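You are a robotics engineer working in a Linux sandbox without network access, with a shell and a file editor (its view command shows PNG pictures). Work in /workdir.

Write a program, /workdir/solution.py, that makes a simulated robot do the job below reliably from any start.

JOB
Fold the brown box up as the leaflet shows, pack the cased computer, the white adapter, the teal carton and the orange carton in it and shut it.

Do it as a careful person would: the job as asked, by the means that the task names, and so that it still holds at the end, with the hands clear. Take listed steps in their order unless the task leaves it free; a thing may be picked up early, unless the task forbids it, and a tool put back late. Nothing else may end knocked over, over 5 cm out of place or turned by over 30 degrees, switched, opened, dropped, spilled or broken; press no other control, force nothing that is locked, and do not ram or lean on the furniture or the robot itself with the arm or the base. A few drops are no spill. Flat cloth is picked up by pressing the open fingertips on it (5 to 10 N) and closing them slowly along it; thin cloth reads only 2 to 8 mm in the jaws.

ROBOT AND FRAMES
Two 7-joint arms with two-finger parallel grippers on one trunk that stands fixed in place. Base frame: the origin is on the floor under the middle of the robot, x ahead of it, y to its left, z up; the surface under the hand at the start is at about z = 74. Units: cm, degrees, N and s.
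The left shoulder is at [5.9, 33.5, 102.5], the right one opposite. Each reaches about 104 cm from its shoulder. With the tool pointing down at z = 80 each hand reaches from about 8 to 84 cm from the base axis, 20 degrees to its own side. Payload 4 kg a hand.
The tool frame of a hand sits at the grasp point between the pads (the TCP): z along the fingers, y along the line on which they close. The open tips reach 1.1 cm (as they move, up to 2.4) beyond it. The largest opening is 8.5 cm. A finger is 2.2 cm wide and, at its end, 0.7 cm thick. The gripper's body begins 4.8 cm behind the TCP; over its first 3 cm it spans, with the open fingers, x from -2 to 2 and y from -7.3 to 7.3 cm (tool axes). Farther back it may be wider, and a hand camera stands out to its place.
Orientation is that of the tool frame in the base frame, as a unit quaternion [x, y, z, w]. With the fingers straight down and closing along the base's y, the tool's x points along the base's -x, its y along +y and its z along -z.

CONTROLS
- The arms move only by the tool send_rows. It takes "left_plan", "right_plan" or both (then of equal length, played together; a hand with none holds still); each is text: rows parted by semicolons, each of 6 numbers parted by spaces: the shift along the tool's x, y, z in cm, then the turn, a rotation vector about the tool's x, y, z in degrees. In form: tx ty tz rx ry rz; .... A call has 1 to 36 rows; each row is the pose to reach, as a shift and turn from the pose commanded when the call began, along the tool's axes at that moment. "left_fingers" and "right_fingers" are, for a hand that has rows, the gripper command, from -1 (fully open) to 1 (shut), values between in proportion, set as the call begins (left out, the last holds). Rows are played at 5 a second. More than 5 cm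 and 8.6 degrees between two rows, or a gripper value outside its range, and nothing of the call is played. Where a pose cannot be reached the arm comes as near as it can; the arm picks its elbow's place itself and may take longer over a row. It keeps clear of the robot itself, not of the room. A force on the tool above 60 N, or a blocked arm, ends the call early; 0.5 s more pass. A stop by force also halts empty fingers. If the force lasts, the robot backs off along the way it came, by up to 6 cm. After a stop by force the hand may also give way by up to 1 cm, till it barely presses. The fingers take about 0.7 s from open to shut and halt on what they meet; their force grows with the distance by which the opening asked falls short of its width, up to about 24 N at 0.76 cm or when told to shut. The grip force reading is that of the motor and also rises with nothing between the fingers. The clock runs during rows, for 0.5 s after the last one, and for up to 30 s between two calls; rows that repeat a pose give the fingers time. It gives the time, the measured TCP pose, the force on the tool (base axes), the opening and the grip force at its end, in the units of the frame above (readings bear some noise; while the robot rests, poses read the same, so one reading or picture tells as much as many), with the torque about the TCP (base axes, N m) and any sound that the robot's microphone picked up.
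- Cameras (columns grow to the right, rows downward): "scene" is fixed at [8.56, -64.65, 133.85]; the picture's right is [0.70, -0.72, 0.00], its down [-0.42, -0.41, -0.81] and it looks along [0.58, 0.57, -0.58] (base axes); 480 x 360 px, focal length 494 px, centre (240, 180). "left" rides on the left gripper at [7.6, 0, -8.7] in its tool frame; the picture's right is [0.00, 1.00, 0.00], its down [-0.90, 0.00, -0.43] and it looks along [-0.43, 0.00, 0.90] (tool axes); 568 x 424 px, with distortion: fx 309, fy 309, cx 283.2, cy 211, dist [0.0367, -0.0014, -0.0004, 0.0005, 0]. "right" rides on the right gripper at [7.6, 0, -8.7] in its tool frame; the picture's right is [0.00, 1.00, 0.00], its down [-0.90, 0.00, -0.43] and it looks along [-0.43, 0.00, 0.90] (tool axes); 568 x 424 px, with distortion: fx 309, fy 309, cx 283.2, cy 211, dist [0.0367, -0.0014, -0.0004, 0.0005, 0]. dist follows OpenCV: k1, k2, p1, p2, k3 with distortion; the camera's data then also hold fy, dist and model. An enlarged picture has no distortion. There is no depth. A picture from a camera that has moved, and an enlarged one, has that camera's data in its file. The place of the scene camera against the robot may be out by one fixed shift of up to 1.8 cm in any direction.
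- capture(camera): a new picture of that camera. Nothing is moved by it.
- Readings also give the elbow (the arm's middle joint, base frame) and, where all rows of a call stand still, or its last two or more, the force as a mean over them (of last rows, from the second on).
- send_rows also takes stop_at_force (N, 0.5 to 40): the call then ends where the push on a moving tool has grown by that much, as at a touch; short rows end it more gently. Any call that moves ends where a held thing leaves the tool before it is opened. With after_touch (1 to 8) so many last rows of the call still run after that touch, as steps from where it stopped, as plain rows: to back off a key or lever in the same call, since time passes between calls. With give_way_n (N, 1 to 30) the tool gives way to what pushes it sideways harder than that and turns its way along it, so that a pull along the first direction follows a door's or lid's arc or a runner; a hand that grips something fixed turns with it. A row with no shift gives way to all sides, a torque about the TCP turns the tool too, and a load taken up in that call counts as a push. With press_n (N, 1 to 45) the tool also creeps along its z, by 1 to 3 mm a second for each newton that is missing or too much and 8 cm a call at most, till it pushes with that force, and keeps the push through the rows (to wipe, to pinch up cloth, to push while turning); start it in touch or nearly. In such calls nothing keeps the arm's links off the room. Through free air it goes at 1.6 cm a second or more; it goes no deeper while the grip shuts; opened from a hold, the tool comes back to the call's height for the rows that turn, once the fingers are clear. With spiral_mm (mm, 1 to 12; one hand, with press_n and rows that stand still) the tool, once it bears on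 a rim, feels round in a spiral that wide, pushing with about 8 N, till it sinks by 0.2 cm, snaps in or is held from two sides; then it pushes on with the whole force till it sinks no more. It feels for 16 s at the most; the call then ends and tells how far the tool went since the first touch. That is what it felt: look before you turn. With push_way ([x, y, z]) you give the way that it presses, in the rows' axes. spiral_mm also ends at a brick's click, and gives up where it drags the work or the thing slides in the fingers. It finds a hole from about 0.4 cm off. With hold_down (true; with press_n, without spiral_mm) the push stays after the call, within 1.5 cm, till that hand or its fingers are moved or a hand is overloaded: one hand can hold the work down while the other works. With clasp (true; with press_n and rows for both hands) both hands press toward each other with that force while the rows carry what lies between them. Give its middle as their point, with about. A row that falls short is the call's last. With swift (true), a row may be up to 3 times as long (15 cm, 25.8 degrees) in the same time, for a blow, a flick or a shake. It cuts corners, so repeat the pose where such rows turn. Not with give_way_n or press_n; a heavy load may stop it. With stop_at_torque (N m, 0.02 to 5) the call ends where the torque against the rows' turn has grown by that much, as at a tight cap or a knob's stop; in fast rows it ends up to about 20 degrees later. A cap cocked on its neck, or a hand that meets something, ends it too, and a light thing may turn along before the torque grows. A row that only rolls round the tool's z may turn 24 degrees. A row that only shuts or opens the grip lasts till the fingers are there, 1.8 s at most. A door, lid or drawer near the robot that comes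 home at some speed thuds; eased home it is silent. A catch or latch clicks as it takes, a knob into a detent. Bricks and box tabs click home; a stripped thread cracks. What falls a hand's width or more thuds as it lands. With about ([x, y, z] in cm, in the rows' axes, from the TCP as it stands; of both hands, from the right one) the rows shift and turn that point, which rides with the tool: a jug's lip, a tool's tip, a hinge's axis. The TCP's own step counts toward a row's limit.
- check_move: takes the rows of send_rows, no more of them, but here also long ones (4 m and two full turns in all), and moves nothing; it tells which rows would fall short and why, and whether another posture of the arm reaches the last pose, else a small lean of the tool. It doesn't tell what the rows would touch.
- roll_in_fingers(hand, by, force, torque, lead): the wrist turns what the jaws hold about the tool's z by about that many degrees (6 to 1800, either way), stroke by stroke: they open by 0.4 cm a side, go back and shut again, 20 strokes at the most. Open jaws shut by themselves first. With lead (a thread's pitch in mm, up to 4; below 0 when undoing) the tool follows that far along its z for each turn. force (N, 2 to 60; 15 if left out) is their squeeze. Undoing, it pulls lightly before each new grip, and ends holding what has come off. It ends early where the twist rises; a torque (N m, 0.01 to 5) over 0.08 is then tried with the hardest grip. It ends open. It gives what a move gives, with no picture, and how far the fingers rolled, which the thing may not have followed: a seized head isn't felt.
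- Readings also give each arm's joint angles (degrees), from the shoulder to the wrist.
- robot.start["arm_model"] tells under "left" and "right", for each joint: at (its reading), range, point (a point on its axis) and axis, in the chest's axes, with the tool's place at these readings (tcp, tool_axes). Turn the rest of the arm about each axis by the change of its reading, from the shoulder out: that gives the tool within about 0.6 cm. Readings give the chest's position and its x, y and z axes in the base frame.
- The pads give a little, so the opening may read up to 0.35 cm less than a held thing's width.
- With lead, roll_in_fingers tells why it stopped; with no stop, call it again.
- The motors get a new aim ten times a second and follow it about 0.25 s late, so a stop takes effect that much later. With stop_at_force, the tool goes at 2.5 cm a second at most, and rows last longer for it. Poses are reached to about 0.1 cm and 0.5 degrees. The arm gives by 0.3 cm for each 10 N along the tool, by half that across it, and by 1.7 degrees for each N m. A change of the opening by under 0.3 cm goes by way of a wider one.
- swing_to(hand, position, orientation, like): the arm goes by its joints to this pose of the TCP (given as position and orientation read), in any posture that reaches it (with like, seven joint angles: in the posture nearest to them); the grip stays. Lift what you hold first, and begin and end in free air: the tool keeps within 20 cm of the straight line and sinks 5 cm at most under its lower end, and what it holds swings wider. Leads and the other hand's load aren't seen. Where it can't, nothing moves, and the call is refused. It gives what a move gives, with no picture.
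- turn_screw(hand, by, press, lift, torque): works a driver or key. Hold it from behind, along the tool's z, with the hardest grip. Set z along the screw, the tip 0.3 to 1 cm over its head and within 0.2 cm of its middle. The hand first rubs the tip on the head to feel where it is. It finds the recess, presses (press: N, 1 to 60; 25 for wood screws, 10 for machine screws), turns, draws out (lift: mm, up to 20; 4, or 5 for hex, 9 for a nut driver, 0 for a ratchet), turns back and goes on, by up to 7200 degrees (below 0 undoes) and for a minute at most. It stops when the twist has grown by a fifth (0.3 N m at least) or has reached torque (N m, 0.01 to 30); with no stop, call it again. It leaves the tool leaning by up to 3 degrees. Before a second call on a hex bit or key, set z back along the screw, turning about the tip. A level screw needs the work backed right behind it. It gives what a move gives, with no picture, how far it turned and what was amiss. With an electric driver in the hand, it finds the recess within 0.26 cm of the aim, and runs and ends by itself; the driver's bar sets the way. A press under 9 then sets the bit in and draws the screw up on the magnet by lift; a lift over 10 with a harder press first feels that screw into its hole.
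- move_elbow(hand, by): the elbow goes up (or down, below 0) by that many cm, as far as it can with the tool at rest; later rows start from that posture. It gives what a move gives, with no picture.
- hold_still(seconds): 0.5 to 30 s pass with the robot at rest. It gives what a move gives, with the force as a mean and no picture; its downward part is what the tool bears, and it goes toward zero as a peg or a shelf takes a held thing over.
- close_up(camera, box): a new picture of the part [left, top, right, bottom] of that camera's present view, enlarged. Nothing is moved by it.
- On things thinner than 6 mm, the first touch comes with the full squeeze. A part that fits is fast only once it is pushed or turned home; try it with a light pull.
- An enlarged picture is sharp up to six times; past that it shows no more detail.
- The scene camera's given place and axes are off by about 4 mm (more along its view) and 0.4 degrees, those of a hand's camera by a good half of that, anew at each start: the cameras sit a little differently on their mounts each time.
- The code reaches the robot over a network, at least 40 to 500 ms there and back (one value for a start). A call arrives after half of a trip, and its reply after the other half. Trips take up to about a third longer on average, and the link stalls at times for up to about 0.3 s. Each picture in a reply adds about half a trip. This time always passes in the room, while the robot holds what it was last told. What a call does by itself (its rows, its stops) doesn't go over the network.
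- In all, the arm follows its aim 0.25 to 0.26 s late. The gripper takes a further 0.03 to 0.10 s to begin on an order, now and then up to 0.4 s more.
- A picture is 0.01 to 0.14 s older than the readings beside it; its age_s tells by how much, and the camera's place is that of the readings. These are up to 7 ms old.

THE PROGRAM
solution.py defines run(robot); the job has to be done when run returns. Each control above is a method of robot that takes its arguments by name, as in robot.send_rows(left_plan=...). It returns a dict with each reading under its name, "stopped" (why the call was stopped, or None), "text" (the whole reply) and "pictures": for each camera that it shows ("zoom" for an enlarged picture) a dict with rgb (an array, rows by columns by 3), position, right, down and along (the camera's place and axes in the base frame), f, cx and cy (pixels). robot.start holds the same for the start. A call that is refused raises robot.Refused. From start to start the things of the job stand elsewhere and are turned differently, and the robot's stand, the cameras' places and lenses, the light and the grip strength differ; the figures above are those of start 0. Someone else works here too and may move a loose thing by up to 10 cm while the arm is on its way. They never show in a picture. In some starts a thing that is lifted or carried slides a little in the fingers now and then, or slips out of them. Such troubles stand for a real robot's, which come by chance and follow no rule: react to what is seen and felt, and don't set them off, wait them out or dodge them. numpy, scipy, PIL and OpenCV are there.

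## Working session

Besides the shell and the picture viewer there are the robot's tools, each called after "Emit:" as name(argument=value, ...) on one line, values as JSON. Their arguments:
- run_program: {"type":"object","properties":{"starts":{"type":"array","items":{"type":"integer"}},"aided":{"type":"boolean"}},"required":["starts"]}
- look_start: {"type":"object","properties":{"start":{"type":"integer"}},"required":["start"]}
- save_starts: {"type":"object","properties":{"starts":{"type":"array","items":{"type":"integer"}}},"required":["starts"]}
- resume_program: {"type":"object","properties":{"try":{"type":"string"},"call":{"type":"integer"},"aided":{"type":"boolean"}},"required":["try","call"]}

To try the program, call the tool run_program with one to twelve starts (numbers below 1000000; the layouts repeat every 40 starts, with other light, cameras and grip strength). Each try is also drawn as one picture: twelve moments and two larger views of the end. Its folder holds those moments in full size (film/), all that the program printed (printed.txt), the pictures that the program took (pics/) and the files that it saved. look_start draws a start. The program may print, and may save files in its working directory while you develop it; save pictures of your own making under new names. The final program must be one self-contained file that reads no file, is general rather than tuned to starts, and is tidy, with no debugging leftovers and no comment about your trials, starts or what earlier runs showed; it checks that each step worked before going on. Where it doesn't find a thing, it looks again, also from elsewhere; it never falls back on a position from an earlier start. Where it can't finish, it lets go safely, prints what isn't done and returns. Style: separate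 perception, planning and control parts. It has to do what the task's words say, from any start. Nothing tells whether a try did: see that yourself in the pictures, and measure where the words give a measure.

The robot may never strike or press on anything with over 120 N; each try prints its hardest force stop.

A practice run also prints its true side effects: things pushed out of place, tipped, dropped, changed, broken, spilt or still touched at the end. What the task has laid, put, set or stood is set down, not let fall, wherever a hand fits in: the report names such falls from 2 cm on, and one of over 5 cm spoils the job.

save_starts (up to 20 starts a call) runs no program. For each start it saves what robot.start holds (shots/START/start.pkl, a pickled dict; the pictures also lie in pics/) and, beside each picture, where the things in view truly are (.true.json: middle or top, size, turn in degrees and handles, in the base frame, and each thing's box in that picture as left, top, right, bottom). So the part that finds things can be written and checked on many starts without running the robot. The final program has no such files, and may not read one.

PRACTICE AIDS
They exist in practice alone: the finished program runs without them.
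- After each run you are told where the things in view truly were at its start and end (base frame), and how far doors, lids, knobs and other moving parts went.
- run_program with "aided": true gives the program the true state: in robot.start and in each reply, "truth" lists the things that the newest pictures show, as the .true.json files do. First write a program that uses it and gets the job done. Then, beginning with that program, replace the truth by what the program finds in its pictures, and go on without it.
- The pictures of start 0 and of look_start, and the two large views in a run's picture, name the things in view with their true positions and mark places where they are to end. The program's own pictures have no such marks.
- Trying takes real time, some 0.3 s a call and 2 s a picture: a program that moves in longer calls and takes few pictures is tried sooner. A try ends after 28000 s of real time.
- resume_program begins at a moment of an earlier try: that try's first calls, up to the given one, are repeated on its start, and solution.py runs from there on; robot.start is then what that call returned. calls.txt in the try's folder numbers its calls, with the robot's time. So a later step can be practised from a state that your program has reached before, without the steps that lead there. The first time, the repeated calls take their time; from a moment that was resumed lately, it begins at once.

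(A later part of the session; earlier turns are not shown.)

Emit:
run_program(starts=[106,109,110,112,115,119,120,122,133,138])

```text
start 106: the program ran to its end; ended at 547 s after 283 calls; force stops 0; side effects: none; picture: runs/070_start106/film.png
truly, at the start (base frame, cm): brown box middle [62.5, -21.0, 74.1], turned -180.0 degrees; cased computer middle [57.5, 14.0, 75.3], turned 41.0 degrees; brown box inside top [62.5, -21.1, 74.3], turned -180.0 degrees; white adapter middle [52.6, 3.7, 75.2], turned -139.0 degrees; teal carton middle [75.1, 16.8, 75.2], turned -74.0 degrees; orange carton middle [44.2, 12.7, 75.1], turned -18.0 degrees; brown box right side middle [50.8, -21.0, 74.1], turned to 0.0 degrees (shut 90.0, open 0.0); brown box right back ear middle [50.8, -30.4, 74.1], turned to 0.0 degrees (shut 90.0, open 0.0); brown box right front ear middle [50.8, -11.4, 74.1], turned to 0.0 degrees (shut 90.0, open 0.0); brown box back wall middle [62.5, -30.5, 74.1], turned to -0.0 degrees (shut 90.0, open 0.0); brown box right lid wing middle [51.8, -39.7, 74.1], turned to 0.0 degrees (shut 90.0, open 0.0); brown box inner wall middle [62.4, -6.8, 74.1], turned to 0.0 degrees (shut 90.0, open 0.0); brown box front wall middle [62.5, -11.5, 74.1], turned to -0.0 degrees (shut 90.0, open 0.0); brown box wall top middle [62.4, -9.1, 74.1], turned to -0.0 degrees (shut 90.0, open 0.0); brown box lid middle [62.6, -39.4, 74.1], turned to 0.0 degrees (shut 90.0, open 0.0); brown box left side middle [74.2, -20.9, 74.1], turned to 0.0 degrees (shut 90.0, open 0.0)
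truly, at the end (base frame, cm): brown box middle [53.6, -13.3, 74.2], turned 180.0 degrees; cased computer middle [57.5, 14.0, 75.3], turned 41.0 degrees; brown box inside top [53.6, -13.5, 74.3], turned 180.0 degrees; white adapter middle [52.6, 3.7, 75.2], turned -139.0 degrees; teal carton middle [75.1, 16.8, 75.2], turned -74.0 degrees; orange carton middle [44.2, 12.7, 75.1], turned -18.0 degrees; brown box inner wall middle [53.6, -3.5, 79.6], turned to 13.8 degrees (shut 90.0, open 0.0); brown box left front ear middle [61.2, -6.1, 76.7], turned to 85.4 degrees (shut 90.0, open 0.0); brown box left side middle [63.7, -13.3, 76.2], turned to 78.2 degrees (shut 90.0, open 0.0); brown box wall top middle [53.6, -3.0, 77.3], turned to 47.1 degrees (shut 90.0, open 0.0); brown box left back ear middle [61.4, -20.7, 76.6], turned to 83.7 degrees (shut 90.0, open 0.0); brown box front wall middle [53.6, -4.4, 75.6], turned to 43.6 degrees (shut 90.0, open 0.0); brown box lid flap middle [53.6, -40.3, 74.2], turned to 0.1 degrees (shut 90.0, open 0.0); brown box right front ear middle [46.1, -6.0, 76.6], turned to 84.7 degrees (shut 90.0, open 0.0); brown box lid middle [53.6, -31.8, 74.2], turned to -0.0 degrees (shut 90.0, open 0.0); brown box right side middle [43.6, -13.3, 76.2], turned to 80.1 degrees (shut 90.0, open 0.0)
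truly, parts that move: brown box right side turns from 90 (shut) to 0 (open) degrees: 0 at the start, 0 to 134.6 on the way, 80.1 at the end; brown box right back ear turns from 90 (shut) to 0 (open) degrees: 0 at the start, -0.8 to 149.5 on the way, 83.7 at the end; brown box right front ear turns from 90 (shut) to 0 (open) degrees: 0 at the start, -0.9 to 151.3 on the way, 84.7 at the end; brown box back wall turns from 90 (shut) to 0 (open) degrees: -0 at the start, -0.6 to 0.1 on the way, -0 at the end; brown box right lid wing turns from 90 (shut) to 0 (open) degrees: 0 at the start, 0 to 0.1 on the way, 0.1 at the end; brown box inner wall turns from 90 (shut) to 0 (open) degrees: 0 at the start, -1 to 44.7 on the way, 13.8 at the end; brown box front wall turns from 90 (shut) to 0 (open) degrees: -0 at the start, -0 to 91.8 on the way, 43.6 at the end; brown box wall top turns from 90 (shut) to 0 (open) degrees: -0 at the start, -0.2 to 98.6 on the way, 47.1 at the end
Stopped: the lid's flap could not be folded. Not done: fold the back wall and the flap, fold the wings, raise the lid, pack the four things, shut the lid.

start 109: the program ran to its end; ended at 1048 s after 443 calls; force stops 0; side effects: none; picture: runs/070_start109/film.png
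truly, at the start (base frame, cm): brown box middle [55.8, -15.7, 74.1], turned 156.0 degrees; cased computer middle [66.5, 15.2, 75.3], turned -48.0 degrees; brown box inside top [55.7, -15.8, 74.3], turned 156.0 degrees; white adapter middle [55.2, 16.0, 75.2], turned -28.0 degrees; teal carton middle [72.9, 26.9, 75.2], turned 172.0 degrees; orange carton middle [45.9, 5.6, 75.1], turned 37.0 degrees; brown box right side middle [45.0, -11.0, 74.1], turned to 0.0 degrees (shut 90.0, open 0.0); brown box right front ear middle [48.9, -2.2, 74.1], turned to 0.0 degrees (shut 90.0, open 0.0); brown box right back ear middle [41.3, -19.6, 74.1], turned to 0.0 degrees (shut 90.0, open 0.0); brown box front wall middle [59.6, -7.0, 74.1], turned to -0.0 degrees (shut 90.0, open 0.0); brown box back wall middle [51.9, -24.4, 74.1], turned to -0.0 degrees (shut 90.0, open 0.0); brown box wall top middle [60.5, -4.8, 74.1], turned to -0.0 degrees (shut 90.0, open 0.0); brown box inner wall middle [61.5, -2.7, 74.1], turned to 0.0 degrees (shut 90.0, open 0.0); brown box right lid wing middle [38.4, -28.5, 74.1], turned to 0.0 degrees (shut 90.0, open 0.0); brown box lid middle [48.3, -32.6, 74.1], turned to 0.0 degrees (shut 90.0, open 0.0); brown box left side middle [66.5, -20.4, 74.1], turned to 0.0 degrees (shut 90.0, open 0.0)
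truly, at the end (base frame, cm): brown box middle [54.8, -5.5, 74.1], turned -180.0 degrees; cased computer middle [58.4, -7.3, 75.6], turned 0.0 degrees; brown box inside top [54.8, -5.6, 74.3], turned -180.0 degrees; white adapter middle [50.3, -8.4, 75.5], turned 1.0 degrees; teal carton middle [50.6, -2.4, 75.5], turned -180.0 degrees; orange carton middle [59.1, -2.1, 75.4], turned 0.0 degrees; brown box back wall middle [54.8, -13.0, 76.2], turned to 87.1 degrees (shut 90.0, open 0.0); brown box wall top middle [54.8, 1.7, 78.3], turned to 81.5 degrees (shut 90.0, open 0.0); brown box left back ear middle [62.1, -12.5, 76.2], turned to 89.7 degrees (shut 90.0, open 0.0); brown box right back ear middle [47.5, -12.6, 76.2], turned to 89.3 degrees (shut 90.0, open 0.0); brown box lid middle [54.8, -6.2, 78.0], turned to 95.0 degrees (shut 90.0, open 0.0); brown box front wall middle [54.8, 2.0, 76.2], turned to 89.3 degrees (shut 90.0, open 0.0); brown box inner wall middle [54.8, 1.3, 76.3], turned to 97.4 degrees (shut 90.0, open 0.0); brown box lid flap middle [54.8, 0.8, 76.1], turned to 84.5 degrees (shut 90.0, open 0.0); brown box left lid wing middle [63.9, -5.9, 76.4], turned to 94.1 degrees (shut 90.0, open 0.0); brown box right lid wing middle [45.6, -5.9, 76.4], turned to 90.1 degrees (shut 90.0, open 0.0)
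truly, parts that move: brown box right side turns from 90 (shut) to 0 (open) degrees: 0 at the start, 0 to 134.4 on the way, 89.5 at the end; brown box right front ear turns from 90 (shut) to 0 (open) degrees: 0 at the start, -0.4 to 149.7 on the way, 89.5 at the end; brown box right back ear turns from 90 (shut) to 0 (open) degrees: 0 at the start, -0.4 to 151.3 on the way, 89.3 at the end; brown box front wall turns from 90 (shut) to 0 (open) degrees: -0 at the start, -0.1 to 91.6 on the way, 89.3 at the end; brown box back wall turns from 90 (shut) to 0 (open) degrees: -0 at the start, -0.9 to 90.6 on the way, 87.1 at the end; brown box wall top turns from 90 (shut) to 0 (open) degrees: -0 at the start, -0.2 to 98.7 on the way, 81.5 at the end; brown box inner wall turns from 90 (shut) to 0 (open) degrees: 0 at the start, 0 to 108.3 on the way, 97.4 at the end; brown box right lid wing turns from 90 (shut) to 0 (open) degrees: 0 at the start, 0 to 158.8 on the way, 90.1 at the end
The box is folded, packed and shut.

start 110: the program ran to its end; ended at 916 s after 432 calls; force stops 0; side effects: none; picture: runs/070_start110/film.png
truly, at the start (base frame, cm): brown box middle [55.0, -13.9, 74.1], turned -176.0 degrees; cased computer middle [60.4, 7.1, 75.3], turned -12.0 degrees; brown box inside top [55.0, -14.0, 74.3], turned -176.0 degrees; white adapter middle [59.6, 16.2, 75.2], turned 57.0 degrees; teal carton middle [79.5, 1.1, 75.2], turned 141.0 degrees; orange carton middle [48.6, 10.1, 75.1], turned -89.0 degrees; brown box back wall middle [55.7, -23.3, 74.1], turned to -0.0 degrees (shut 90.0, open 0.0); brown box right back ear middle [44.0, -24.2, 74.1], turned to 0.0 degrees (shut 90.0, open 0.0); brown box right side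 middle [43.3, -14.8, 74.1], turned to 0.0 degrees (shut 90.0, open 0.0); brown box inner wall middle [53.9, 0.3, 74.1], turned to 0.0 degrees (shut 90.0, open 0.0); brown box wall top middle [54.0, -2.0, 74.1], turned to -0.0 degrees (shut 90.0, open 0.0); brown box lid middle [56.4, -32.2, 74.1], turned to 0.0 degrees (shut 90.0, open 0.0); brown box right lid wing middle [45.7, -33.4, 74.1], turned to 0.0 degrees (shut 90.0, open 0.0); brown box front wall middle [54.2, -4.4, 74.1], turned to -0.0 degrees (shut 90.0, open 0.0); brown box right front ear middle [42.5, -5.2, 74.1], turned to 0.0 degrees (shut 90.0, open 0.0); brown box left back ear middle [67.3, -22.3, 74.1], turned to 0.0 degrees (shut 90.0, open 0.0)
truly, at the end (base frame, cm): brown box middle [49.7, -7.1, 74.1], turned -180.0 degrees; cased computer middle [53.6, -9.1, 75.6], turned 0.0 degrees; brown box inside top [49.7, -7.3, 74.3], turned -180.0 degrees; white adapter middle [45.0, -10.0, 75.5], turned 0.0 degrees; teal carton middle [45.6, -4.4, 75.5], turned -180.0 degrees; orange carton middle [53.6, -3.8, 75.4], turned 1.0 degrees; brown box back wall middle [49.7, -14.6, 76.2], turned to 87.1 degrees (shut 90.0, open 0.0); brown box wall top middle [49.6, 0.0, 78.3], turned to 81.6 degrees (shut 90.0, open 0.0); brown box right back ear middle [42.4, -14.2, 76.2], turned to 89.4 degrees (shut 90.0, open 0.0); brown box left back ear middle [57.0, -14.1, 76.2], turned to 89.6 degrees (shut 90.0, open 0.0); brown box lid middle [49.7, -7.8, 78.0], turned to 95.0 degrees (shut 90.0, open 0.0); brown box front wall middle [49.6, 0.4, 76.2], turned to 89.3 degrees (shut 90.0, open 0.0); brown box inner wall middle [49.6, -0.4, 76.3], turned to 97.3 degrees (shut 90.0, open 0.0); brown box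 lid flap middle [49.6, -0.8, 76.1], turned to 84.5 degrees (shut 90.0, open 0.0); brown box left lid wing middle [58.7, -7.5, 76.5], turned to 96.5 degrees (shut 90.0, open 0.0); brown box right lid wing middle [40.5, -7.6, 76.4], turned to 89.6 degrees (shut 90.0, open 0.0)
truly, parts that move: brown box back wall turns from 90 (shut) to 0 (open) degrees: -0 at the start, -0.7 to 90.6 on the way, 87.1 at the end; brown box right back ear turns from 90 (shut) to 0 (open) degrees: 0 at the start, -3.1 to 149.1 on the way, 89.4 at the end; brown box right side turns from 90 (shut) to 0 (open) degrees: 0 at the start, -0.3 to 135.8 on the way, 89.5 at the end; brown box inner wall turns from 90 (shut) to 0 (open) degrees: 0 at the start, 0 to 109 on the way, 97.3 at the end; brown box wall top turns from 90 (shut) to 0 (open) degrees: -0 at the start, -0.2 to 98.6 on the way, 81.6 at the end; brown box lid turns from 90 (shut) to 0 (open) degrees: 0 at the start, -8.7 to 95 on the way, 95 at the end; brown box right lid wing turns from 90 (shut) to 0 (open) degrees: 0 at the start, 0 to 164.7 on the way, 89.6 at the end; brown box front wall turns from 90 (shut) to 0 (open) degrees: -0 at the start, -0 to 91.8 on the way, 89.3 at the end
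The box is folded, packed and shut.

start 112: the program ran to its end; ended at 1036 s after 483 calls; force stops 0; side effects: none; picture: runs/070_start112/film.png
truly, at the start (base frame, cm): brown box middle [55.9, -18.6, 74.1], turned -178.0 degrees; cased computer middle [59.8, 5.6, 75.3], turned -6.0 degrees; brown box inside top [55.9, -18.8, 74.3], turned -178.0 degrees; white adapter middle [48.7, 12.5, 75.2], turned 168.0 degrees; teal carton middle [44.1, 20.9, 75.2], turned -41.0 degrees; orange carton middle [74.8, 8.3, 75.1], turned -142.0 degrees; brown box right side middle [44.2, -19.0, 74.1], turned to 0.0 degrees (shut 90.0, open 0.0); brown box right front ear middle [43.9, -9.3, 74.1], turned to 0.0 degrees (shut 90.0, open 0.0); brown box right back ear middle [44.5, -28.4, 74.1], turned to 0.0 degrees (shut 90.0, open 0.0); brown box inner wall middle [55.4, -4.4, 74.1], turned to 0.0 degrees (shut 90.0, open 0.0); white spacer middle [58.2, 47.0, 75.1], turned -90.0 degrees; brown box wall top middle [55.5, -6.7, 74.1], turned to -0.0 degrees (shut 90.0, open 0.0); brown box front wall middle [55.6, -9.1, 74.1], turned to -0.0 degrees (shut 90.0, open 0.0); brown box back wall middle [56.2, -28.1, 74.1], turned to -0.0 degrees (shut 90.0, open 0.0); brown box right lid wing middle [45.8, -37.6, 74.1], turned to 0.0 degrees (shut 90.0, open 0.0); white spacer middle [58.2, 51.6, 75.1], turned -87.0 degrees
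truly, at the end (base frame, cm): brown box middle [54.5, -5.4, 74.1], turned -180.0 degrees; cased computer middle [58.3, -7.3, 75.6], turned 1.0 degrees; brown box inside top [54.5, -5.6, 74.3], turned -180.0 degrees; white adapter middle [49.8, -8.3, 75.5], turned -179.0 degrees; teal carton middle [50.1, -2.6, 75.5], turned 1.0 degrees; orange carton middle [58.3, -1.9, 75.4], turned 1.0 degrees; brown box back wall middle [54.6, -12.9, 76.2], turned to 87.1 degrees (shut 90.0, open 0.0); brown box wall top middle [54.5, 1.7, 78.3], turned to 82.9 degrees (shut 90.0, open 0.0); brown box right back ear middle [47.3, -12.6, 76.2], turned to 89.6 degrees (shut 90.0, open 0.0); brown box left back ear middle [61.9, -12.4, 76.2], turned to 89.5 degrees (shut 90.0, open 0.0); brown box lid middle [54.5, -6.1, 78.0], turned to 95.1 degrees (shut 90.0, open 0.0); brown box front wall middle [54.5, 2.0, 76.2], turned to 89.3 degrees (shut 90.0, open 0.0); brown box inner wall middle [54.5, 1.3, 76.3], turned to 96.0 degrees (shut 90.0, open 0.0); brown box lid flap middle [54.5, 0.9, 76.1], turned to 84.4 degrees (shut 90.0, open 0.0); brown box right lid wing middle [45.3, -6.0, 76.4], turned to 89.4 degrees (shut 90.0, open 0.0); brown box left lid wing middle [63.7, -5.8, 76.4], turned to 93.1 degrees (shut 90.0, open 0.0)
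truly, parts that move: brown box right side turns from 90 (shut) to 0 (open) degrees: 0 at the start, 0 to 134.1 on the way, 89.5 at the end; brown box right front ear turns from 90 (shut) to 0 (open) degrees: 0 at the start, -0.1 to 149.2 on the way, 89.5 at the end; brown box right back ear turns from 90 (shut) to 0 (open) degrees: 0 at the start, -0.1 to 151.6 on the way, 89.6 at the end; brown box inner wall turns from 90 (shut) to 0 (open) degrees: 0 at the start, -0.4 to 108.5 on the way, 96 at the end; brown box wall top turns from 90 (shut) to 0 (open) degrees: -0 at the start, -0.2 to 98.6 on the way, 82.9 at the end; brown box front wall turns from 90 (shut) to 0 (open) degrees: -0 at the start, -0 to 91.6 on the way, 89.3 at the end; brown box back wall turns from 90 (shut) to 0 (open) degrees: -0 at the start, -0.9 to 90.6 on the way, 87.1 at the end; brown box right lid wing turns from 90 (shut) to 0 (open) degrees: 0 at the start, 0 to 161.1 on the way, 89.4 at the end
The box is folded, packed and shut.

start 115: the program ran to its end; ended at 1026 s after 468 calls; force stops 0; side effects: none; picture: runs/070_start115/film.png
truly, at the start (base frame, cm): brown box middle [62.5, -10.1, 74.1], turned 179.0 degrees; cased computer middle [57.5, 28.5, 75.3], turned 68.0 degrees; brown box inside top [62.5, -10.2, 74.3], turned 179.0 degrees; white adapter middle [62.4, 16.5, 75.2], turned -106.0 degrees; teal carton middle [71.8, 22.6, 75.2], turned -69.0 degrees; orange carton middle [47.4, 21.5, 75.1], turned 34.0 degrees; brown box right back ear middle [50.7, -19.3, 74.1], turned to 0.0 degrees (shut 90.0, open 0.0); brown box right side middle [50.8, -9.9, 74.1], turned to 0.0 degrees (shut 90.0, open 0.0); brown box back wall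 middle [62.3, -19.6, 74.1], turned to -0.0 degrees (shut 90.0, open 0.0); brown box right lid wing middle [51.5, -28.6, 74.1], turned to 0.0 degrees (shut 90.0, open 0.0); brown box lid middle [62.2, -28.5, 74.1], turned to 0.0 degrees (shut 90.0, open 0.0); brown box right front ear middle [51.0, -0.3, 74.1], turned to 0.0 degrees (shut 90.0, open 0.0); brown box front wall middle [62.6, -0.6, 74.1], turned to -0.0 degrees (shut 90.0, open 0.0); brown box wall top middle [62.7, 1.8, 74.1], turned to -0.0 degrees (shut 90.0, open 0.0); brown box lid flap middle [62.1, -37.0, 74.1], turned to 0.0 degrees (shut 90.0, open 0.0); brown box left back ear middle [74.0, -19.7, 74.1], turned to 0.0 degrees (shut 90.0, open 0.0)
truly, at the end (base frame, cm): brown box middle [49.3, -7.3, 74.1], turned -180.0 degrees; cased computer middle [52.5, -9.3, 75.6], turned 0.0 degrees; brown box inside top [49.3, -7.5, 74.3], turned -180.0 degrees; white adapter middle [44.8, -10.1, 75.5], turned 180.0 degrees; teal carton middle [44.9, -4.2, 75.5], turned 180.0 degrees; orange carton middle [53.4, -3.9, 75.4], turned -180.0 degrees; brown box back wall middle [49.3, -14.8, 76.2], turned to 87.1 degrees (shut 90.0, open 0.0); brown box wall top middle [49.3, -0.2, 78.3], turned to 82.3 degrees (shut 90.0, open 0.0); brown box left back ear middle [56.7, -14.4, 76.2], turned to 89.3 degrees (shut 90.0, open 0.0); brown box right back ear middle [42.0, -14.4, 76.2], turned to 89.5 degrees (shut 90.0, open 0.0); brown box lid middle [49.3, -8.0, 78.0], turned to 95.0 degrees (shut 90.0, open 0.0); brown box front wall middle [49.3, 0.1, 76.2], turned to 89.3 degrees (shut 90.0, open 0.0); brown box inner wall middle [49.3, -0.6, 76.3], turned to 96.6 degrees (shut 90.0, open 0.0); brown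 box left lid wing middle [58.2, -7.8, 76.5], turned to 100.7 degrees (shut 90.0, open 0.0); brown box right lid wing middle [40.1, -7.8, 76.4], turned to 90.4 degrees (shut 90.0, open 0.0); brown box right side middle [39.7, -7.3, 76.2], turned to 89.5 degrees (shut 90.0, open 0.0)
truly, parts that move: brown box right back ear turns from 90 (shut) to 0 (open) degrees: 0 at the start, -3.9 to 159.2 on the way, 89.5 at the end; brown box right side turns from 90 (shut) to 0 (open) degrees: 0 at the start, -0.3 to 136.2 on the way, 89.5 at the end; brown box back wall turns from 90 (shut) to 0 (open) degrees: -0 at the start, -0.8 to 90.6 on the way, 87.1 at the end; brown box right lid wing turns from 90 (shut) to 0 (open) degrees: 0 at the start, 0 to 168.5 on the way, 90.4 at the end; brown box lid turns from 90 (shut) to 0 (open) degrees: 0 at the start, -7 to 95 on the way, 95 at the end; brown box right front ear turns from 90 (shut) to 0 (open) degrees: 0 at the start, -4 to 147.3 on the way, 89.5 at the end; brown box front wall turns from 90 (shut) to 0 (open) degrees: -0 at the start, -0 to 91.1 on the way, 89.3 at the end; brown box wall top turns from 90 (shut) to 0 (open) degrees: -0 at the start, -0.2 to 97.8 on the way, 82.3 at the end
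The box is folded, packed and shut.

start 119: the program ran to its end; ended at 934 s after 451 calls; force stops 0; side effects: none; picture: runs/070_start119/film.png
truly, at the start (base frame, cm): brown box middle [50.8, -19.8, 74.1], turned -159.0 degrees; cased computer middle [56.3, 17.8, 75.3], turned 102.0 degrees; brown box inside top [50.8, -20.0, 74.3], turned -159.0 degrees; white adapter middle [67.5, 25.6, 75.2], turned -174.0 degrees; teal carton middle [48.1, 6.6, 75.2], turned -130.0 degrees; orange carton middle [72.3, 16.2, 75.1], turned 70.0 degrees; brown box front wall middle [47.4, -11.0, 74.1], turned to -0.0 degrees (shut 90.0, open 0.0); brown box wall top middle [46.5, -8.7, 74.1], turned to -0.0 degrees (shut 90.0, open 0.0); brown box left side middle [61.7, -15.6, 74.1], turned to 0.0 degrees (shut 90.0, open 0.0); brown box back wall middle [54.1, -28.7, 74.1], turned to -0.0 degrees (shut 90.0, open 0.0); brown box inner wall middle [45.7, -6.5, 74.1], turned to 0.0 degrees (shut 90.0, open 0.0); brown box right side middle [39.8, -24.0, 74.1], turned to 0.0 degrees (shut 90.0, open 0.0); brown box left front ear middle [58.3, -6.6, 74.1], turned to 0.0 degrees (shut 90.0, open 0.0); brown box left back ear middle [65.0, -24.4, 74.1], turned to 0.0 degrees (shut 90.0, open 0.0); brown box right front ear middle [36.4, -15.0, 74.1], turned to 0.0 degrees (shut 90.0, open 0.0); brown box right back ear middle [43.2, -32.8, 74.1], turned to 0.0 degrees (shut 90.0, open 0.0)
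truly, at the end (base frame, cm): brown box middle [54.1, -5.7, 74.1], turned -180.0 degrees; cased computer middle [57.6, -7.4, 75.6], turned 0.0 degrees; brown box inside top [54.1, -5.9, 74.3], turned -180.0 degrees; white adapter middle [49.4, -8.4, 75.5], turned -180.0 degrees; teal carton middle [49.7, -2.7, 75.5], turned -180.0 degrees; orange carton middle [58.1, -1.9, 75.4], turned -180.0 degrees; brown box back wall middle [54.1, -13.2, 76.2], turned to 87.1 degrees (shut 90.0, open 0.0); brown box wall top middle [54.1, 1.4, 78.3], turned to 82.2 degrees (shut 90.0, open 0.0); brown box right back ear middle [46.8, -12.8, 76.2], turned to 89.3 degrees (shut 90.0, open 0.0); brown box left back ear middle [61.5, -12.8, 76.2], turned to 89.5 degrees (shut 90.0, open 0.0); brown box lid middle [54.1, -6.4, 78.0], turned to 95.1 degrees (shut 90.0, open 0.0); brown box front wall middle [54.1, 1.7, 76.2], turned to 89.3 degrees (shut 90.0, open 0.0); brown box inner wall middle [54.1, 1.0, 76.3], turned to 96.7 degrees (shut 90.0, open 0.0); brown box lid flap middle [54.1, 0.6, 76.1], turned to 84.4 degrees (shut 90.0, open 0.0); brown box left lid wing middle [63.2, -6.2, 76.4], turned to 92.7 degrees (shut 90.0, open 0.0); brown box right lid wing middle [44.9, -6.2, 76.4], turned to 89.4 degrees (shut 90.0, open 0.0)
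truly, parts that move: brown box front wall turns from 90 (shut) to 0 (open) degrees: -0 at the start, -0 to 91.7 on the way, 89.3 at the end; brown box wall top turns from 90 (shut) to 0 (open) degrees: -0 at the start, -0.2 to 98.4 on the way, 82.2 at the end; brown box left side turns from 90 (shut) to 0 (open) degrees: 0 at the start, 0 to 134.1 on the way, 89.5 at the end; brown box back wall turns from 90 (shut) to 0 (open) degrees: -0 at the start, -0.6 to 90.6 on the way, 87.1 at the end; brown box inner wall turns from 90 (shut) to 0 (open) degrees: 0 at the start, -0.9 to 108.2 on the way, 96.7 at the end; brown box right side turns from 90 (shut) to 0 (open) degrees: 0 at the start, 0 to 135.8 on the way, 89.5 at the end; brown box left front ear turns from 90 (shut) to 0 (open) degrees: 0 at the start, -0.1 to 150.5 on the way, 89.5 at the end; brown box left back ear turns from 90 (shut) to 0 (open) degrees: 0 at the start, -0.1 to 152.7 on the way, 89.5 at the end
The box is folded, packed and shut.

start 120: the program ran to its end; ended at 1137 s after 491 calls; force stops 0; side effects: none; picture: runs/070_start120/film.png
truly, at the start (base frame, cm): brown box middle [49.6, -11.1, 74.1], turned -154.0 degrees; cased computer middle [79.0, 18.3, 75.3], turned 165.0 degrees; brown box inside top [49.7, -11.3, 74.3], turned -154.0 degrees; white adapter middle [52.9, 12.7, 75.2], turned 13.0 degrees; teal carton middle [62.9, 14.1, 75.2], turned -100.0 degrees; orange carton middle [51.7, 21.7, 75.1], turned 161.0 degrees; brown box right side middle [39.1, -16.3, 74.1], turned to 0.0 degrees (shut 90.0, open 0.0); brown box right back ear middle [43.3, -24.7, 74.1], turned to 0.0 degrees (shut 90.0, open 0.0); brown box back wall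 middle [53.8, -19.6, 74.1], turned to -0.0 degrees (shut 90.0, open 0.0); brown box right front ear middle [34.9, -7.6, 74.1], turned to 0.0 degrees (shut 90.0, open 0.0); brown box front wall middle [45.5, -2.6, 74.1], turned to -0.0 degrees (shut 90.0, open 0.0); brown box wall top middle [44.4, -0.5, 74.1], turned to -0.0 degrees (shut 90.0, open 0.0); brown box right lid wing middle [48.2, -32.6, 74.1], turned to 0.0 degrees (shut 90.0, open 0.0); brown box left front ear middle [55.9, 2.7, 74.1], turned to 0.0 degrees (shut 90.0, open 0.0); brown box inner wall middle [43.4, 1.6, 74.1], turned to 0.0 degrees (shut 90.0, open 0.0); brown box lid middle [57.7, -27.7, 74.1], turned to 0.0 degrees (shut 90.0, open 0.0)
truly, at the end (base frame, cm): brown box middle [54.3, -5.9, 74.1], turned -180.0 degrees; cased computer middle [58.0, -7.7, 75.6], turned -180.0 degrees; brown box inside top [54.3, -6.1, 74.3], turned -180.0 degrees; white adapter middle [49.8, -8.7, 75.5], turned 1.0 degrees; teal carton middle [49.9, -2.9, 75.5], turned -179.0 degrees; orange carton middle [58.3, -2.3, 75.4], turned -180.0 degrees; brown box back wall middle [54.3, -13.4, 76.2], turned to 87.1 degrees (shut 90.0, open 0.0); brown box wall top middle [54.2, 1.2, 78.3], turned to 82.3 degrees (shut 90.0, open 0.0); brown box right back ear middle [47.0, -13.1, 76.2], turned to 89.3 degrees (shut 90.0, open 0.0); brown box left back ear middle [61.7, -12.9, 76.2], turned to 89.4 degrees (shut 90.0, open 0.0); brown box lid middle [54.3, -6.6, 78.0], turned to 95.1 degrees (shut 90.0, open 0.0); brown box front wall middle [54.2, 1.5, 76.2], turned to 89.3 degrees (shut 90.0, open 0.0); brown box inner wall middle [54.2, 0.8, 76.3], turned to 96.6 degrees (shut 90.0, open 0.0); brown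 box right lid wing middle [45.1, -6.5, 76.4], turned to 89.3 degrees (shut 90.0, open 0.0); brown box left lid wing middle [63.3, -6.3, 76.4], turned to 95.6 degrees (shut 90.0, open 0.0); brown box right side middle [44.6, -6.0, 76.2], turned to 89.5 degrees (shut 90.0, open 0.0)
truly, parts that move: brown box right side turns from 90 (shut) to 0 (open) degrees: 0 at the start, 0 to 134.9 on the way, 89.5 at the end; brown box right back ear turns from 90 (shut) to 0 (open) degrees: 0 at the start, -1.3 to 153.6 on the way, 89.3 at the end; brown box back wall turns from 90 (shut) to 0 (open) degrees: -0 at the start, -1 to 90.6 on the way, 87.1 at the end; brown box right front ear turns from 90 (shut) to 0 (open) degrees: 0 at the start, -1.3 to 149.7 on the way, 89.5 at the end; brown box front wall turns from 90 (shut) to 0 (open) degrees: -0 at the start, -0 to 91.6 on the way, 89.3 at the end; brown box wall top turns from 90 (shut) to 0 (open) degrees: -0 at the start, -0.2 to 97.3 on the way, 82.3 at the end; brown box right lid wing turns from 90 (shut) to 0 (open) degrees: 0 at the start, 0 to 161.6 on the way, 89.3 at the end; brown box left front ear turns from 90 (shut) to 0 (open) degrees: 0 at the start, 0 to 145.4 on the way, 89.5 at the end
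The box is folded, packed and shut.

start 122: the program ran to its end; ended at 985 s after 441 calls; force stops 0; side effects: none; picture: runs/070_start122/film.png
truly, at the start (base frame, cm): brown box middle [62.9, -23.7, 74.1], turned 176.0 degrees; cased computer middle [73.2, 3.7, 75.3], turned -69.0 degrees; brown box inside top [62.9, -23.8, 74.3], turned 176.0 degrees; white adapter middle [57.9, -3.9, 75.2], turned -171.0 degrees; teal carton middle [76.5, 16.8, 75.2], turned -173.0 degrees; orange carton middle [62.9, 13.8, 75.1], turned -83.0 degrees; brown box right side middle [51.3, -22.8, 74.1], turned to 0.0 degrees (shut 90.0, open 0.0); brown box right back ear middle [50.6, -32.2, 74.1], turned to 0.0 degrees (shut 90.0, open 0.0); brown box right front ear middle [52.0, -13.2, 74.1], turned to 0.0 degrees (shut 90.0, open 0.0); brown box right lid wing middle [50.9, -41.5, 74.1], turned to 0.0 degrees (shut 90.0, open 0.0); brown box back wall middle [62.3, -33.1, 74.1], turned to -0.0 degrees (shut 90.0, open 0.0); brown box front wall middle [63.6, -14.2, 74.1], turned to -0.0 degrees (shut 90.0, open 0.0); brown box lid middle [61.6, -42.0, 74.1], turned to 0.0 degrees (shut 90.0, open 0.0); brown box wall top middle [63.8, -11.8, 74.1], turned to -0.0 degrees (shut 90.0, open 0.0); brown box inner wall middle [64.0, -9.5, 74.1], turned to 0.0 degrees (shut 90.0, open 0.0); brown box left side middle [74.6, -24.5, 74.1], turned to 0.0 degrees (shut 90.0, open 0.0)
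truly, at the end (base frame, cm): brown box middle [54.3, -5.8, 74.1], turned -179.0 degrees; cased computer middle [57.9, -7.6, 75.6], turned -179.0 degrees; brown box inside top [54.3, -6.0, 74.3], turned -179.0 degrees; white adapter middle [49.7, -8.7, 75.5], turned -179.0 degrees; teal carton middle [49.8, -2.9, 75.5], turned -179.0 degrees; orange carton middle [58.0, -2.4, 75.4], turned 1.0 degrees; brown box back wall middle [54.4, -13.3, 76.2], turned to 87.1 degrees (shut 90.0, open 0.0); brown box wall top middle [54.2, 1.3, 78.3], turned to 81.9 degrees (shut 90.0, open 0.0); brown box right back ear middle [47.1, -13.0, 76.2], turned to 89.6 degrees (shut 90.0, open 0.0); brown box left back ear middle [61.7, -12.8, 76.2], turned to 89.5 degrees (shut 90.0, open 0.0); brown box lid middle [54.3, -6.5, 78.0], turned to 95.0 degrees (shut 90.0, open 0.0); brown box front wall middle [54.2, 1.6, 76.2], turned to 89.3 degrees (shut 90.0, open 0.0); brown box inner wall middle [54.2, 0.9, 76.3], turned to 97.0 degrees (shut 90.0, open 0.0); brown box left lid wing middle [63.3, -6.1, 76.5], turned to 97.8 degrees (shut 90.0, open 0.0); brown box right lid wing middle [45.1, -6.4, 76.4], turned to 89.9 degrees (shut 90.0, open 0.0); brown box right side middle [44.6, -5.9, 76.2], turned to 89.5 degrees (shut 90.0, open 0.0)
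truly, parts that move: brown box right side turns from 90 (shut) to 0 (open) degrees: 0 at the start, -0.2 to 137.7 on the way, 89.5 at the end; brown box right back ear turns from 90 (shut) to 0 (open) degrees: 0 at the start, -7 to 155.4 on the way, 89.6 at the end; brown box right front ear turns from 90 (shut) to 0 (open) degrees: 0 at the start, -7 to 147.3 on the way, 89.5 at the end; brown box right lid wing turns from 90 (shut) to 0 (open) degrees: 0 at the start, -1.1 to 161.1 on the way, 89.9 at the end; brown box back wall turns from 90 (shut) to 0 (open) degrees: -0 at the start, -1.3 to 90.6 on the way, 87.1 at the end; brown box front wall turns from 90 (shut) to 0 (open) degrees: -0 at the start, -0 to 91.4 on the way, 89.3 at the end; brown box lid turns from 90 (shut) to 0 (open) degrees: 0 at the start, -4.1 to 95 on the way, 95 at the end; brown box wall top turns from 90 (shut) to 0 (open) degrees: -0 at the start, -0.2 to 97.7 on the way, 81.9 at the end
The box is folded, packed and shut.

start 133: the program ran to its end; ended at 1109 s after 489 calls; force stops 0; side effects: none; picture: runs/070_start133/film.png
truly, at the start (base frame, cm): brown box middle [58.9, -5.7, 74.1], turned 140.0 degrees; cased computer middle [59.6, 22.1, 75.3], turned -168.0 degrees; brown box inside top [58.8, -5.8, 74.3], turned 140.0 degrees; white adapter middle [61.2, 33.6, 75.2], turned 176.0 degrees; teal carton middle [73.9, 17.5, 75.2], turned 138.0 degrees; orange carton middle [82.1, 22.4, 75.1], turned 86.0 degrees; brown box back wall middle [52.8, -13.0, 74.1], turned to -0.0 degrees (shut 90.0, open 0.0); brown box right back ear middle [43.9, -5.5, 74.1], turned to 0.0 degrees (shut 90.0, open 0.0); brown box lid middle [47.1,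 -19.9, 74.1], turned to -0.0 degrees (shut 90.0, open 0.0); brown box left back ear middle [61.9, -20.4, 74.1], turned to 0.0 degrees (shut 90.0, open 0.0); brown box right side middle [49.8, 1.8, 74.1], turned to 0.0 degrees (shut 90.0, open 0.0); brown box right lid wing middle [38.7, -13.3, 74.1], turned to 0.0 degrees (shut 90.0, open 0.0); brown box left side middle [67.9, -13.2, 74.1], turned to 0.0 degrees (shut 90.0, open 0.0); brown box left lid wing middle [55.2, -27.0, 74.1], turned to 0.0 degrees (shut 90.0, open 0.0); brown box front wall middle [64.9, 1.6, 74.1], turned to -0.0 degrees (shut 90.0, open 0.0); brown box lid flap middle [41.7, -26.4, 74.1], turned to 0.0 degrees (shut 90.0, open 0.0)
truly, at the end (base frame, cm): brown box middle [50.4, -7.3, 74.1], turned -180.0 degrees; cased computer middle [54.2, -9.5, 75.6], turned -180.0 degrees; brown box inside top [50.4, -7.5, 74.3], turned -180.0 degrees; white adapter middle [45.7, -10.7, 75.5], turned -179.0 degrees; teal carton middle [46.2, -4.6, 75.5], turned -180.0 degrees; orange carton middle [54.0, -3.9, 75.4], turned -179.0 degrees; brown box back wall middle [50.4, -14.8, 76.2], turned to 87.1 degrees (shut 90.0, open 0.0); brown box wall top middle [50.4, -0.2, 78.3], turned to 80.7 degrees (shut 90.0, open 0.0); brown box right back ear middle [43.1, -14.5, 76.2], turned to 89.6 degrees (shut 90.0, open 0.0); brown box left back ear middle [57.8, -14.4, 76.2], turned to 89.6 degrees (shut 90.0, open 0.0); brown box lid middle [50.4, -8.0, 78.0], turned to 95.0 degrees (shut 90.0, open 0.0); brown box front wall middle [50.4, 0.1, 76.2], turned to 89.4 degrees (shut 90.0, open 0.0); brown box inner wall middle [50.4, -0.6, 76.3], turned to 98.1 degrees (shut 90.0, open 0.0); brown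 box right lid wing middle [41.2, -7.9, 76.4], turned to 89.2 degrees (shut 90.0, open 0.0); brown box left lid wing middle [59.5, -7.8, 76.4], turned to 93.6 degrees (shut 90.0, open 0.0); brown box right side middle [40.7, -7.4, 76.2], turned to 89.5 degrees (shut 90.0, open 0.0)
truly, parts that move: brown box back wall turns from 90 (shut) to 0 (open) degrees: -0 at the start, -0.7 to 90.6 on the way, 87.1 at the end; brown box right back ear turns from 90 (shut) to 0 (open) degrees: 0 at the start, -0.4 to 153.6 on the way, 89.6 at the end; brown box lid turns from 90 (shut) to 0 (open) degrees: -0 at the start, -9.6 to 95 on the way, 95 at the end; brown box left back ear turns from 90 (shut) to 0 (open) degrees: 0 at the start, -0.2 to 150.3 on the way, 89.6 at the end; brown box right side turns from 90 (shut) to 0 (open) degrees: 0 at the start, 0 to 134.3 on the way, 89.5 at the end; brown box right lid wing turns from 90 (shut) to 0 (open) degrees: 0 at the start, 0 to 166.5 on the way, 89.2 at the end; brown box left side turns from 90 (shut) to 0 (open) degrees: 0 at the start, 0 to 133.9 on the way, 88.5 at the end; brown box left lid wing turns from 90 (shut) to 0 (open) degrees: 0 at the start, 0 to 160.2 on the way, 93.6 at the end
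The box is folded, packed and shut.

start 138: the program ran to its end; ended at 999 s after 484 calls; force stops 0; side effects: none; picture: runs/070_start138/film.png
truly, at the start (base frame, cm): brown box middle [63.4, -26.9, 74.1], turned -160.0 degrees; cased computer middle [77.1, 5.5, 75.3], turned 149.0 degrees; brown box inside top [63.5, -27.1, 74.3], turned -160.0 degrees; white adapter middle [65.8, 6.9, 75.2], turned -141.0 degrees; teal carton middle [76.4, 15.6, 75.2], turned -140.0 degrees; orange carton middle [67.9, 17.1, 75.1], turned 101.0 degrees; brown box right front ear middle [49.1, -21.9, 74.1], turned to 0.0 degrees (shut 90.0, open 0.0); brown box right side middle [52.4, -31.0, 74.1], turned to 0.0 degrees (shut 90.0, open 0.0); brown box front wall middle [60.2, -18.0, 74.1], turned to -0.0 degrees (shut 90.0, open 0.0); brown box right back ear middle [55.7, -39.8, 74.1], turned to 0.0 degrees (shut 90.0, open 0.0); brown box wall top middle [59.3, -15.8, 74.1], turned to -0.0 degrees (shut 90.0, open 0.0); brown box inner wall middle [58.5, -13.6, 74.1], turned to 0.0 degrees (shut 90.0, open 0.0); brown box back wall middle [66.7, -35.8, 74.1], turned to -0.0 degrees (shut 90.0, open 0.0); copper heat sink middle [59.7, 46.5, 74.7], turned -100.0 degrees; white spacer middle [68.2, 42.0, 75.1], turned -90.0 degrees; brown box right lid wing middle [59.8, -48.2, 74.1], turned to 0.0 degrees (shut 90.0, open 0.0)
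truly, at the end (base frame, cm): brown box middle [54.7, -5.3, 74.1], turned -180.0 degrees; cased computer middle [58.2, -7.3, 75.6], turned -179.0 degrees; brown box inside top [54.8, -5.5, 74.3], turned -180.0 degrees; white adapter middle [50.0, -8.4, 75.5], turned -180.0 degrees; teal carton middle [50.7, -2.6, 75.5], turned -180.0 degrees; orange carton middle [58.6, -2.0, 75.4], turned -180.0 degrees; brown box back wall middle [54.8, -12.8, 76.2], turned to 87.1 degrees (shut 90.0, open 0.0); brown box wall top middle [54.7, 1.8, 78.3], turned to 81.1 degrees (shut 90.0, open 0.0); brown box left back ear middle [62.1, -12.4, 76.2], turned to 89.5 degrees (shut 90.0, open 0.0); brown box right back ear middle [47.4, -12.4, 76.2], turned to 89.5 degrees (shut 90.0, open 0.0); brown box lid middle [54.8, -6.0, 78.0], turned to 95.0 degrees (shut 90.0, open 0.0); brown box front wall middle [54.7, 2.1, 76.2], turned to 89.3 degrees (shut 90.0, open 0.0); brown box inner wall middle [54.7, 1.4, 76.3], turned to 97.8 degrees (shut 90.0, open 0.0); brown box left lid wing middle [63.9, -5.8, 76.4], turned to 93.7 degrees (shut 90.0, open 0.0); brown box right lid wing middle [45.5, -5.8, 76.4], turned to 88.6 degrees (shut 90.0, open 0.0); brown box left side middle [64.4, -5.3, 76.2], turned to 89.5 degrees (shut 90.0, open 0.0)
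truly, parts that move: brown box right front ear turns from 90 (shut) to 0 (open) degrees: 0 at the start, -7.1 to 155.3 on the way, 89.5 at the end; brown box right side turns from 90 (shut) to 0 (open) degrees: 0 at the start, 0 to 137.7 on the way, 89.5 at the end; brown box front wall turns from 90 (shut) to 0 (open) degrees: -0 at the start, -0.1 to 91.8 on the way, 89.3 at the end; brown box right back ear turns from 90 (shut) to 0 (open) degrees: 0 at the start, -7.1 to 155.7 on the way, 89.5 at the end; brown box wall top turns from 90 (shut) to 0 (open) degrees: -0 at the start, -0.3 to 98.7 on the way, 81.1 at the end; brown box inner wall turns from 90 (shut) to 0 (open) degrees: 0 at the start, -1 to 108.4 on the way, 97.8 at the end; brown box back wall turns from 90 (shut) to 0 (open) degrees: -0 at the start, -0.7 to 90.6 on the way, 87.1 at the end; brown box right lid wing turns from 90 (shut) to 0 (open) degrees: 0 at the start, 0 to 163 on the way, 88.6 at the end
The box is folded, packed and shut.
```

```bash
cd /workdir; md5sum solution.py; wc -l solution.py src/*.py; ls runs | tail -15; ls runs/070* | head -40
```

```text
a3a501e3f13f3e66de950a0b9ae368b8  solution.py
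  1655 solution.py
   178 src/a_base.py
   321 src/b_see.py
   225 src/c_plan.py
   162 src/d_ctl.py
   769 src/e_job.py
    88 src/z_dbg.py
  3398 total
068_start92
068_start94
068_start96
068_start97
069_start94
070_start106
070_start109
070_start110
070_start112
070_start115
070_start119
070_start120
070_start122
070_start133
070_start138
runs/070_start106:
calls.txt
film
film.png
pics
printed.txt
solution.py

runs/070_start109:
calls.txt
film
film.png
pics
printed.txt
solution.py

runs/070_start110:
calls.txt
film
film.png
pics
printed.txt
solution.py

runs/070_start112:
calls.txt
film
film.png
pics
printed.txt
solution.py

runs/070_start115:
calls.txt
film
film.png
pics
printed.txt
solution.py
```

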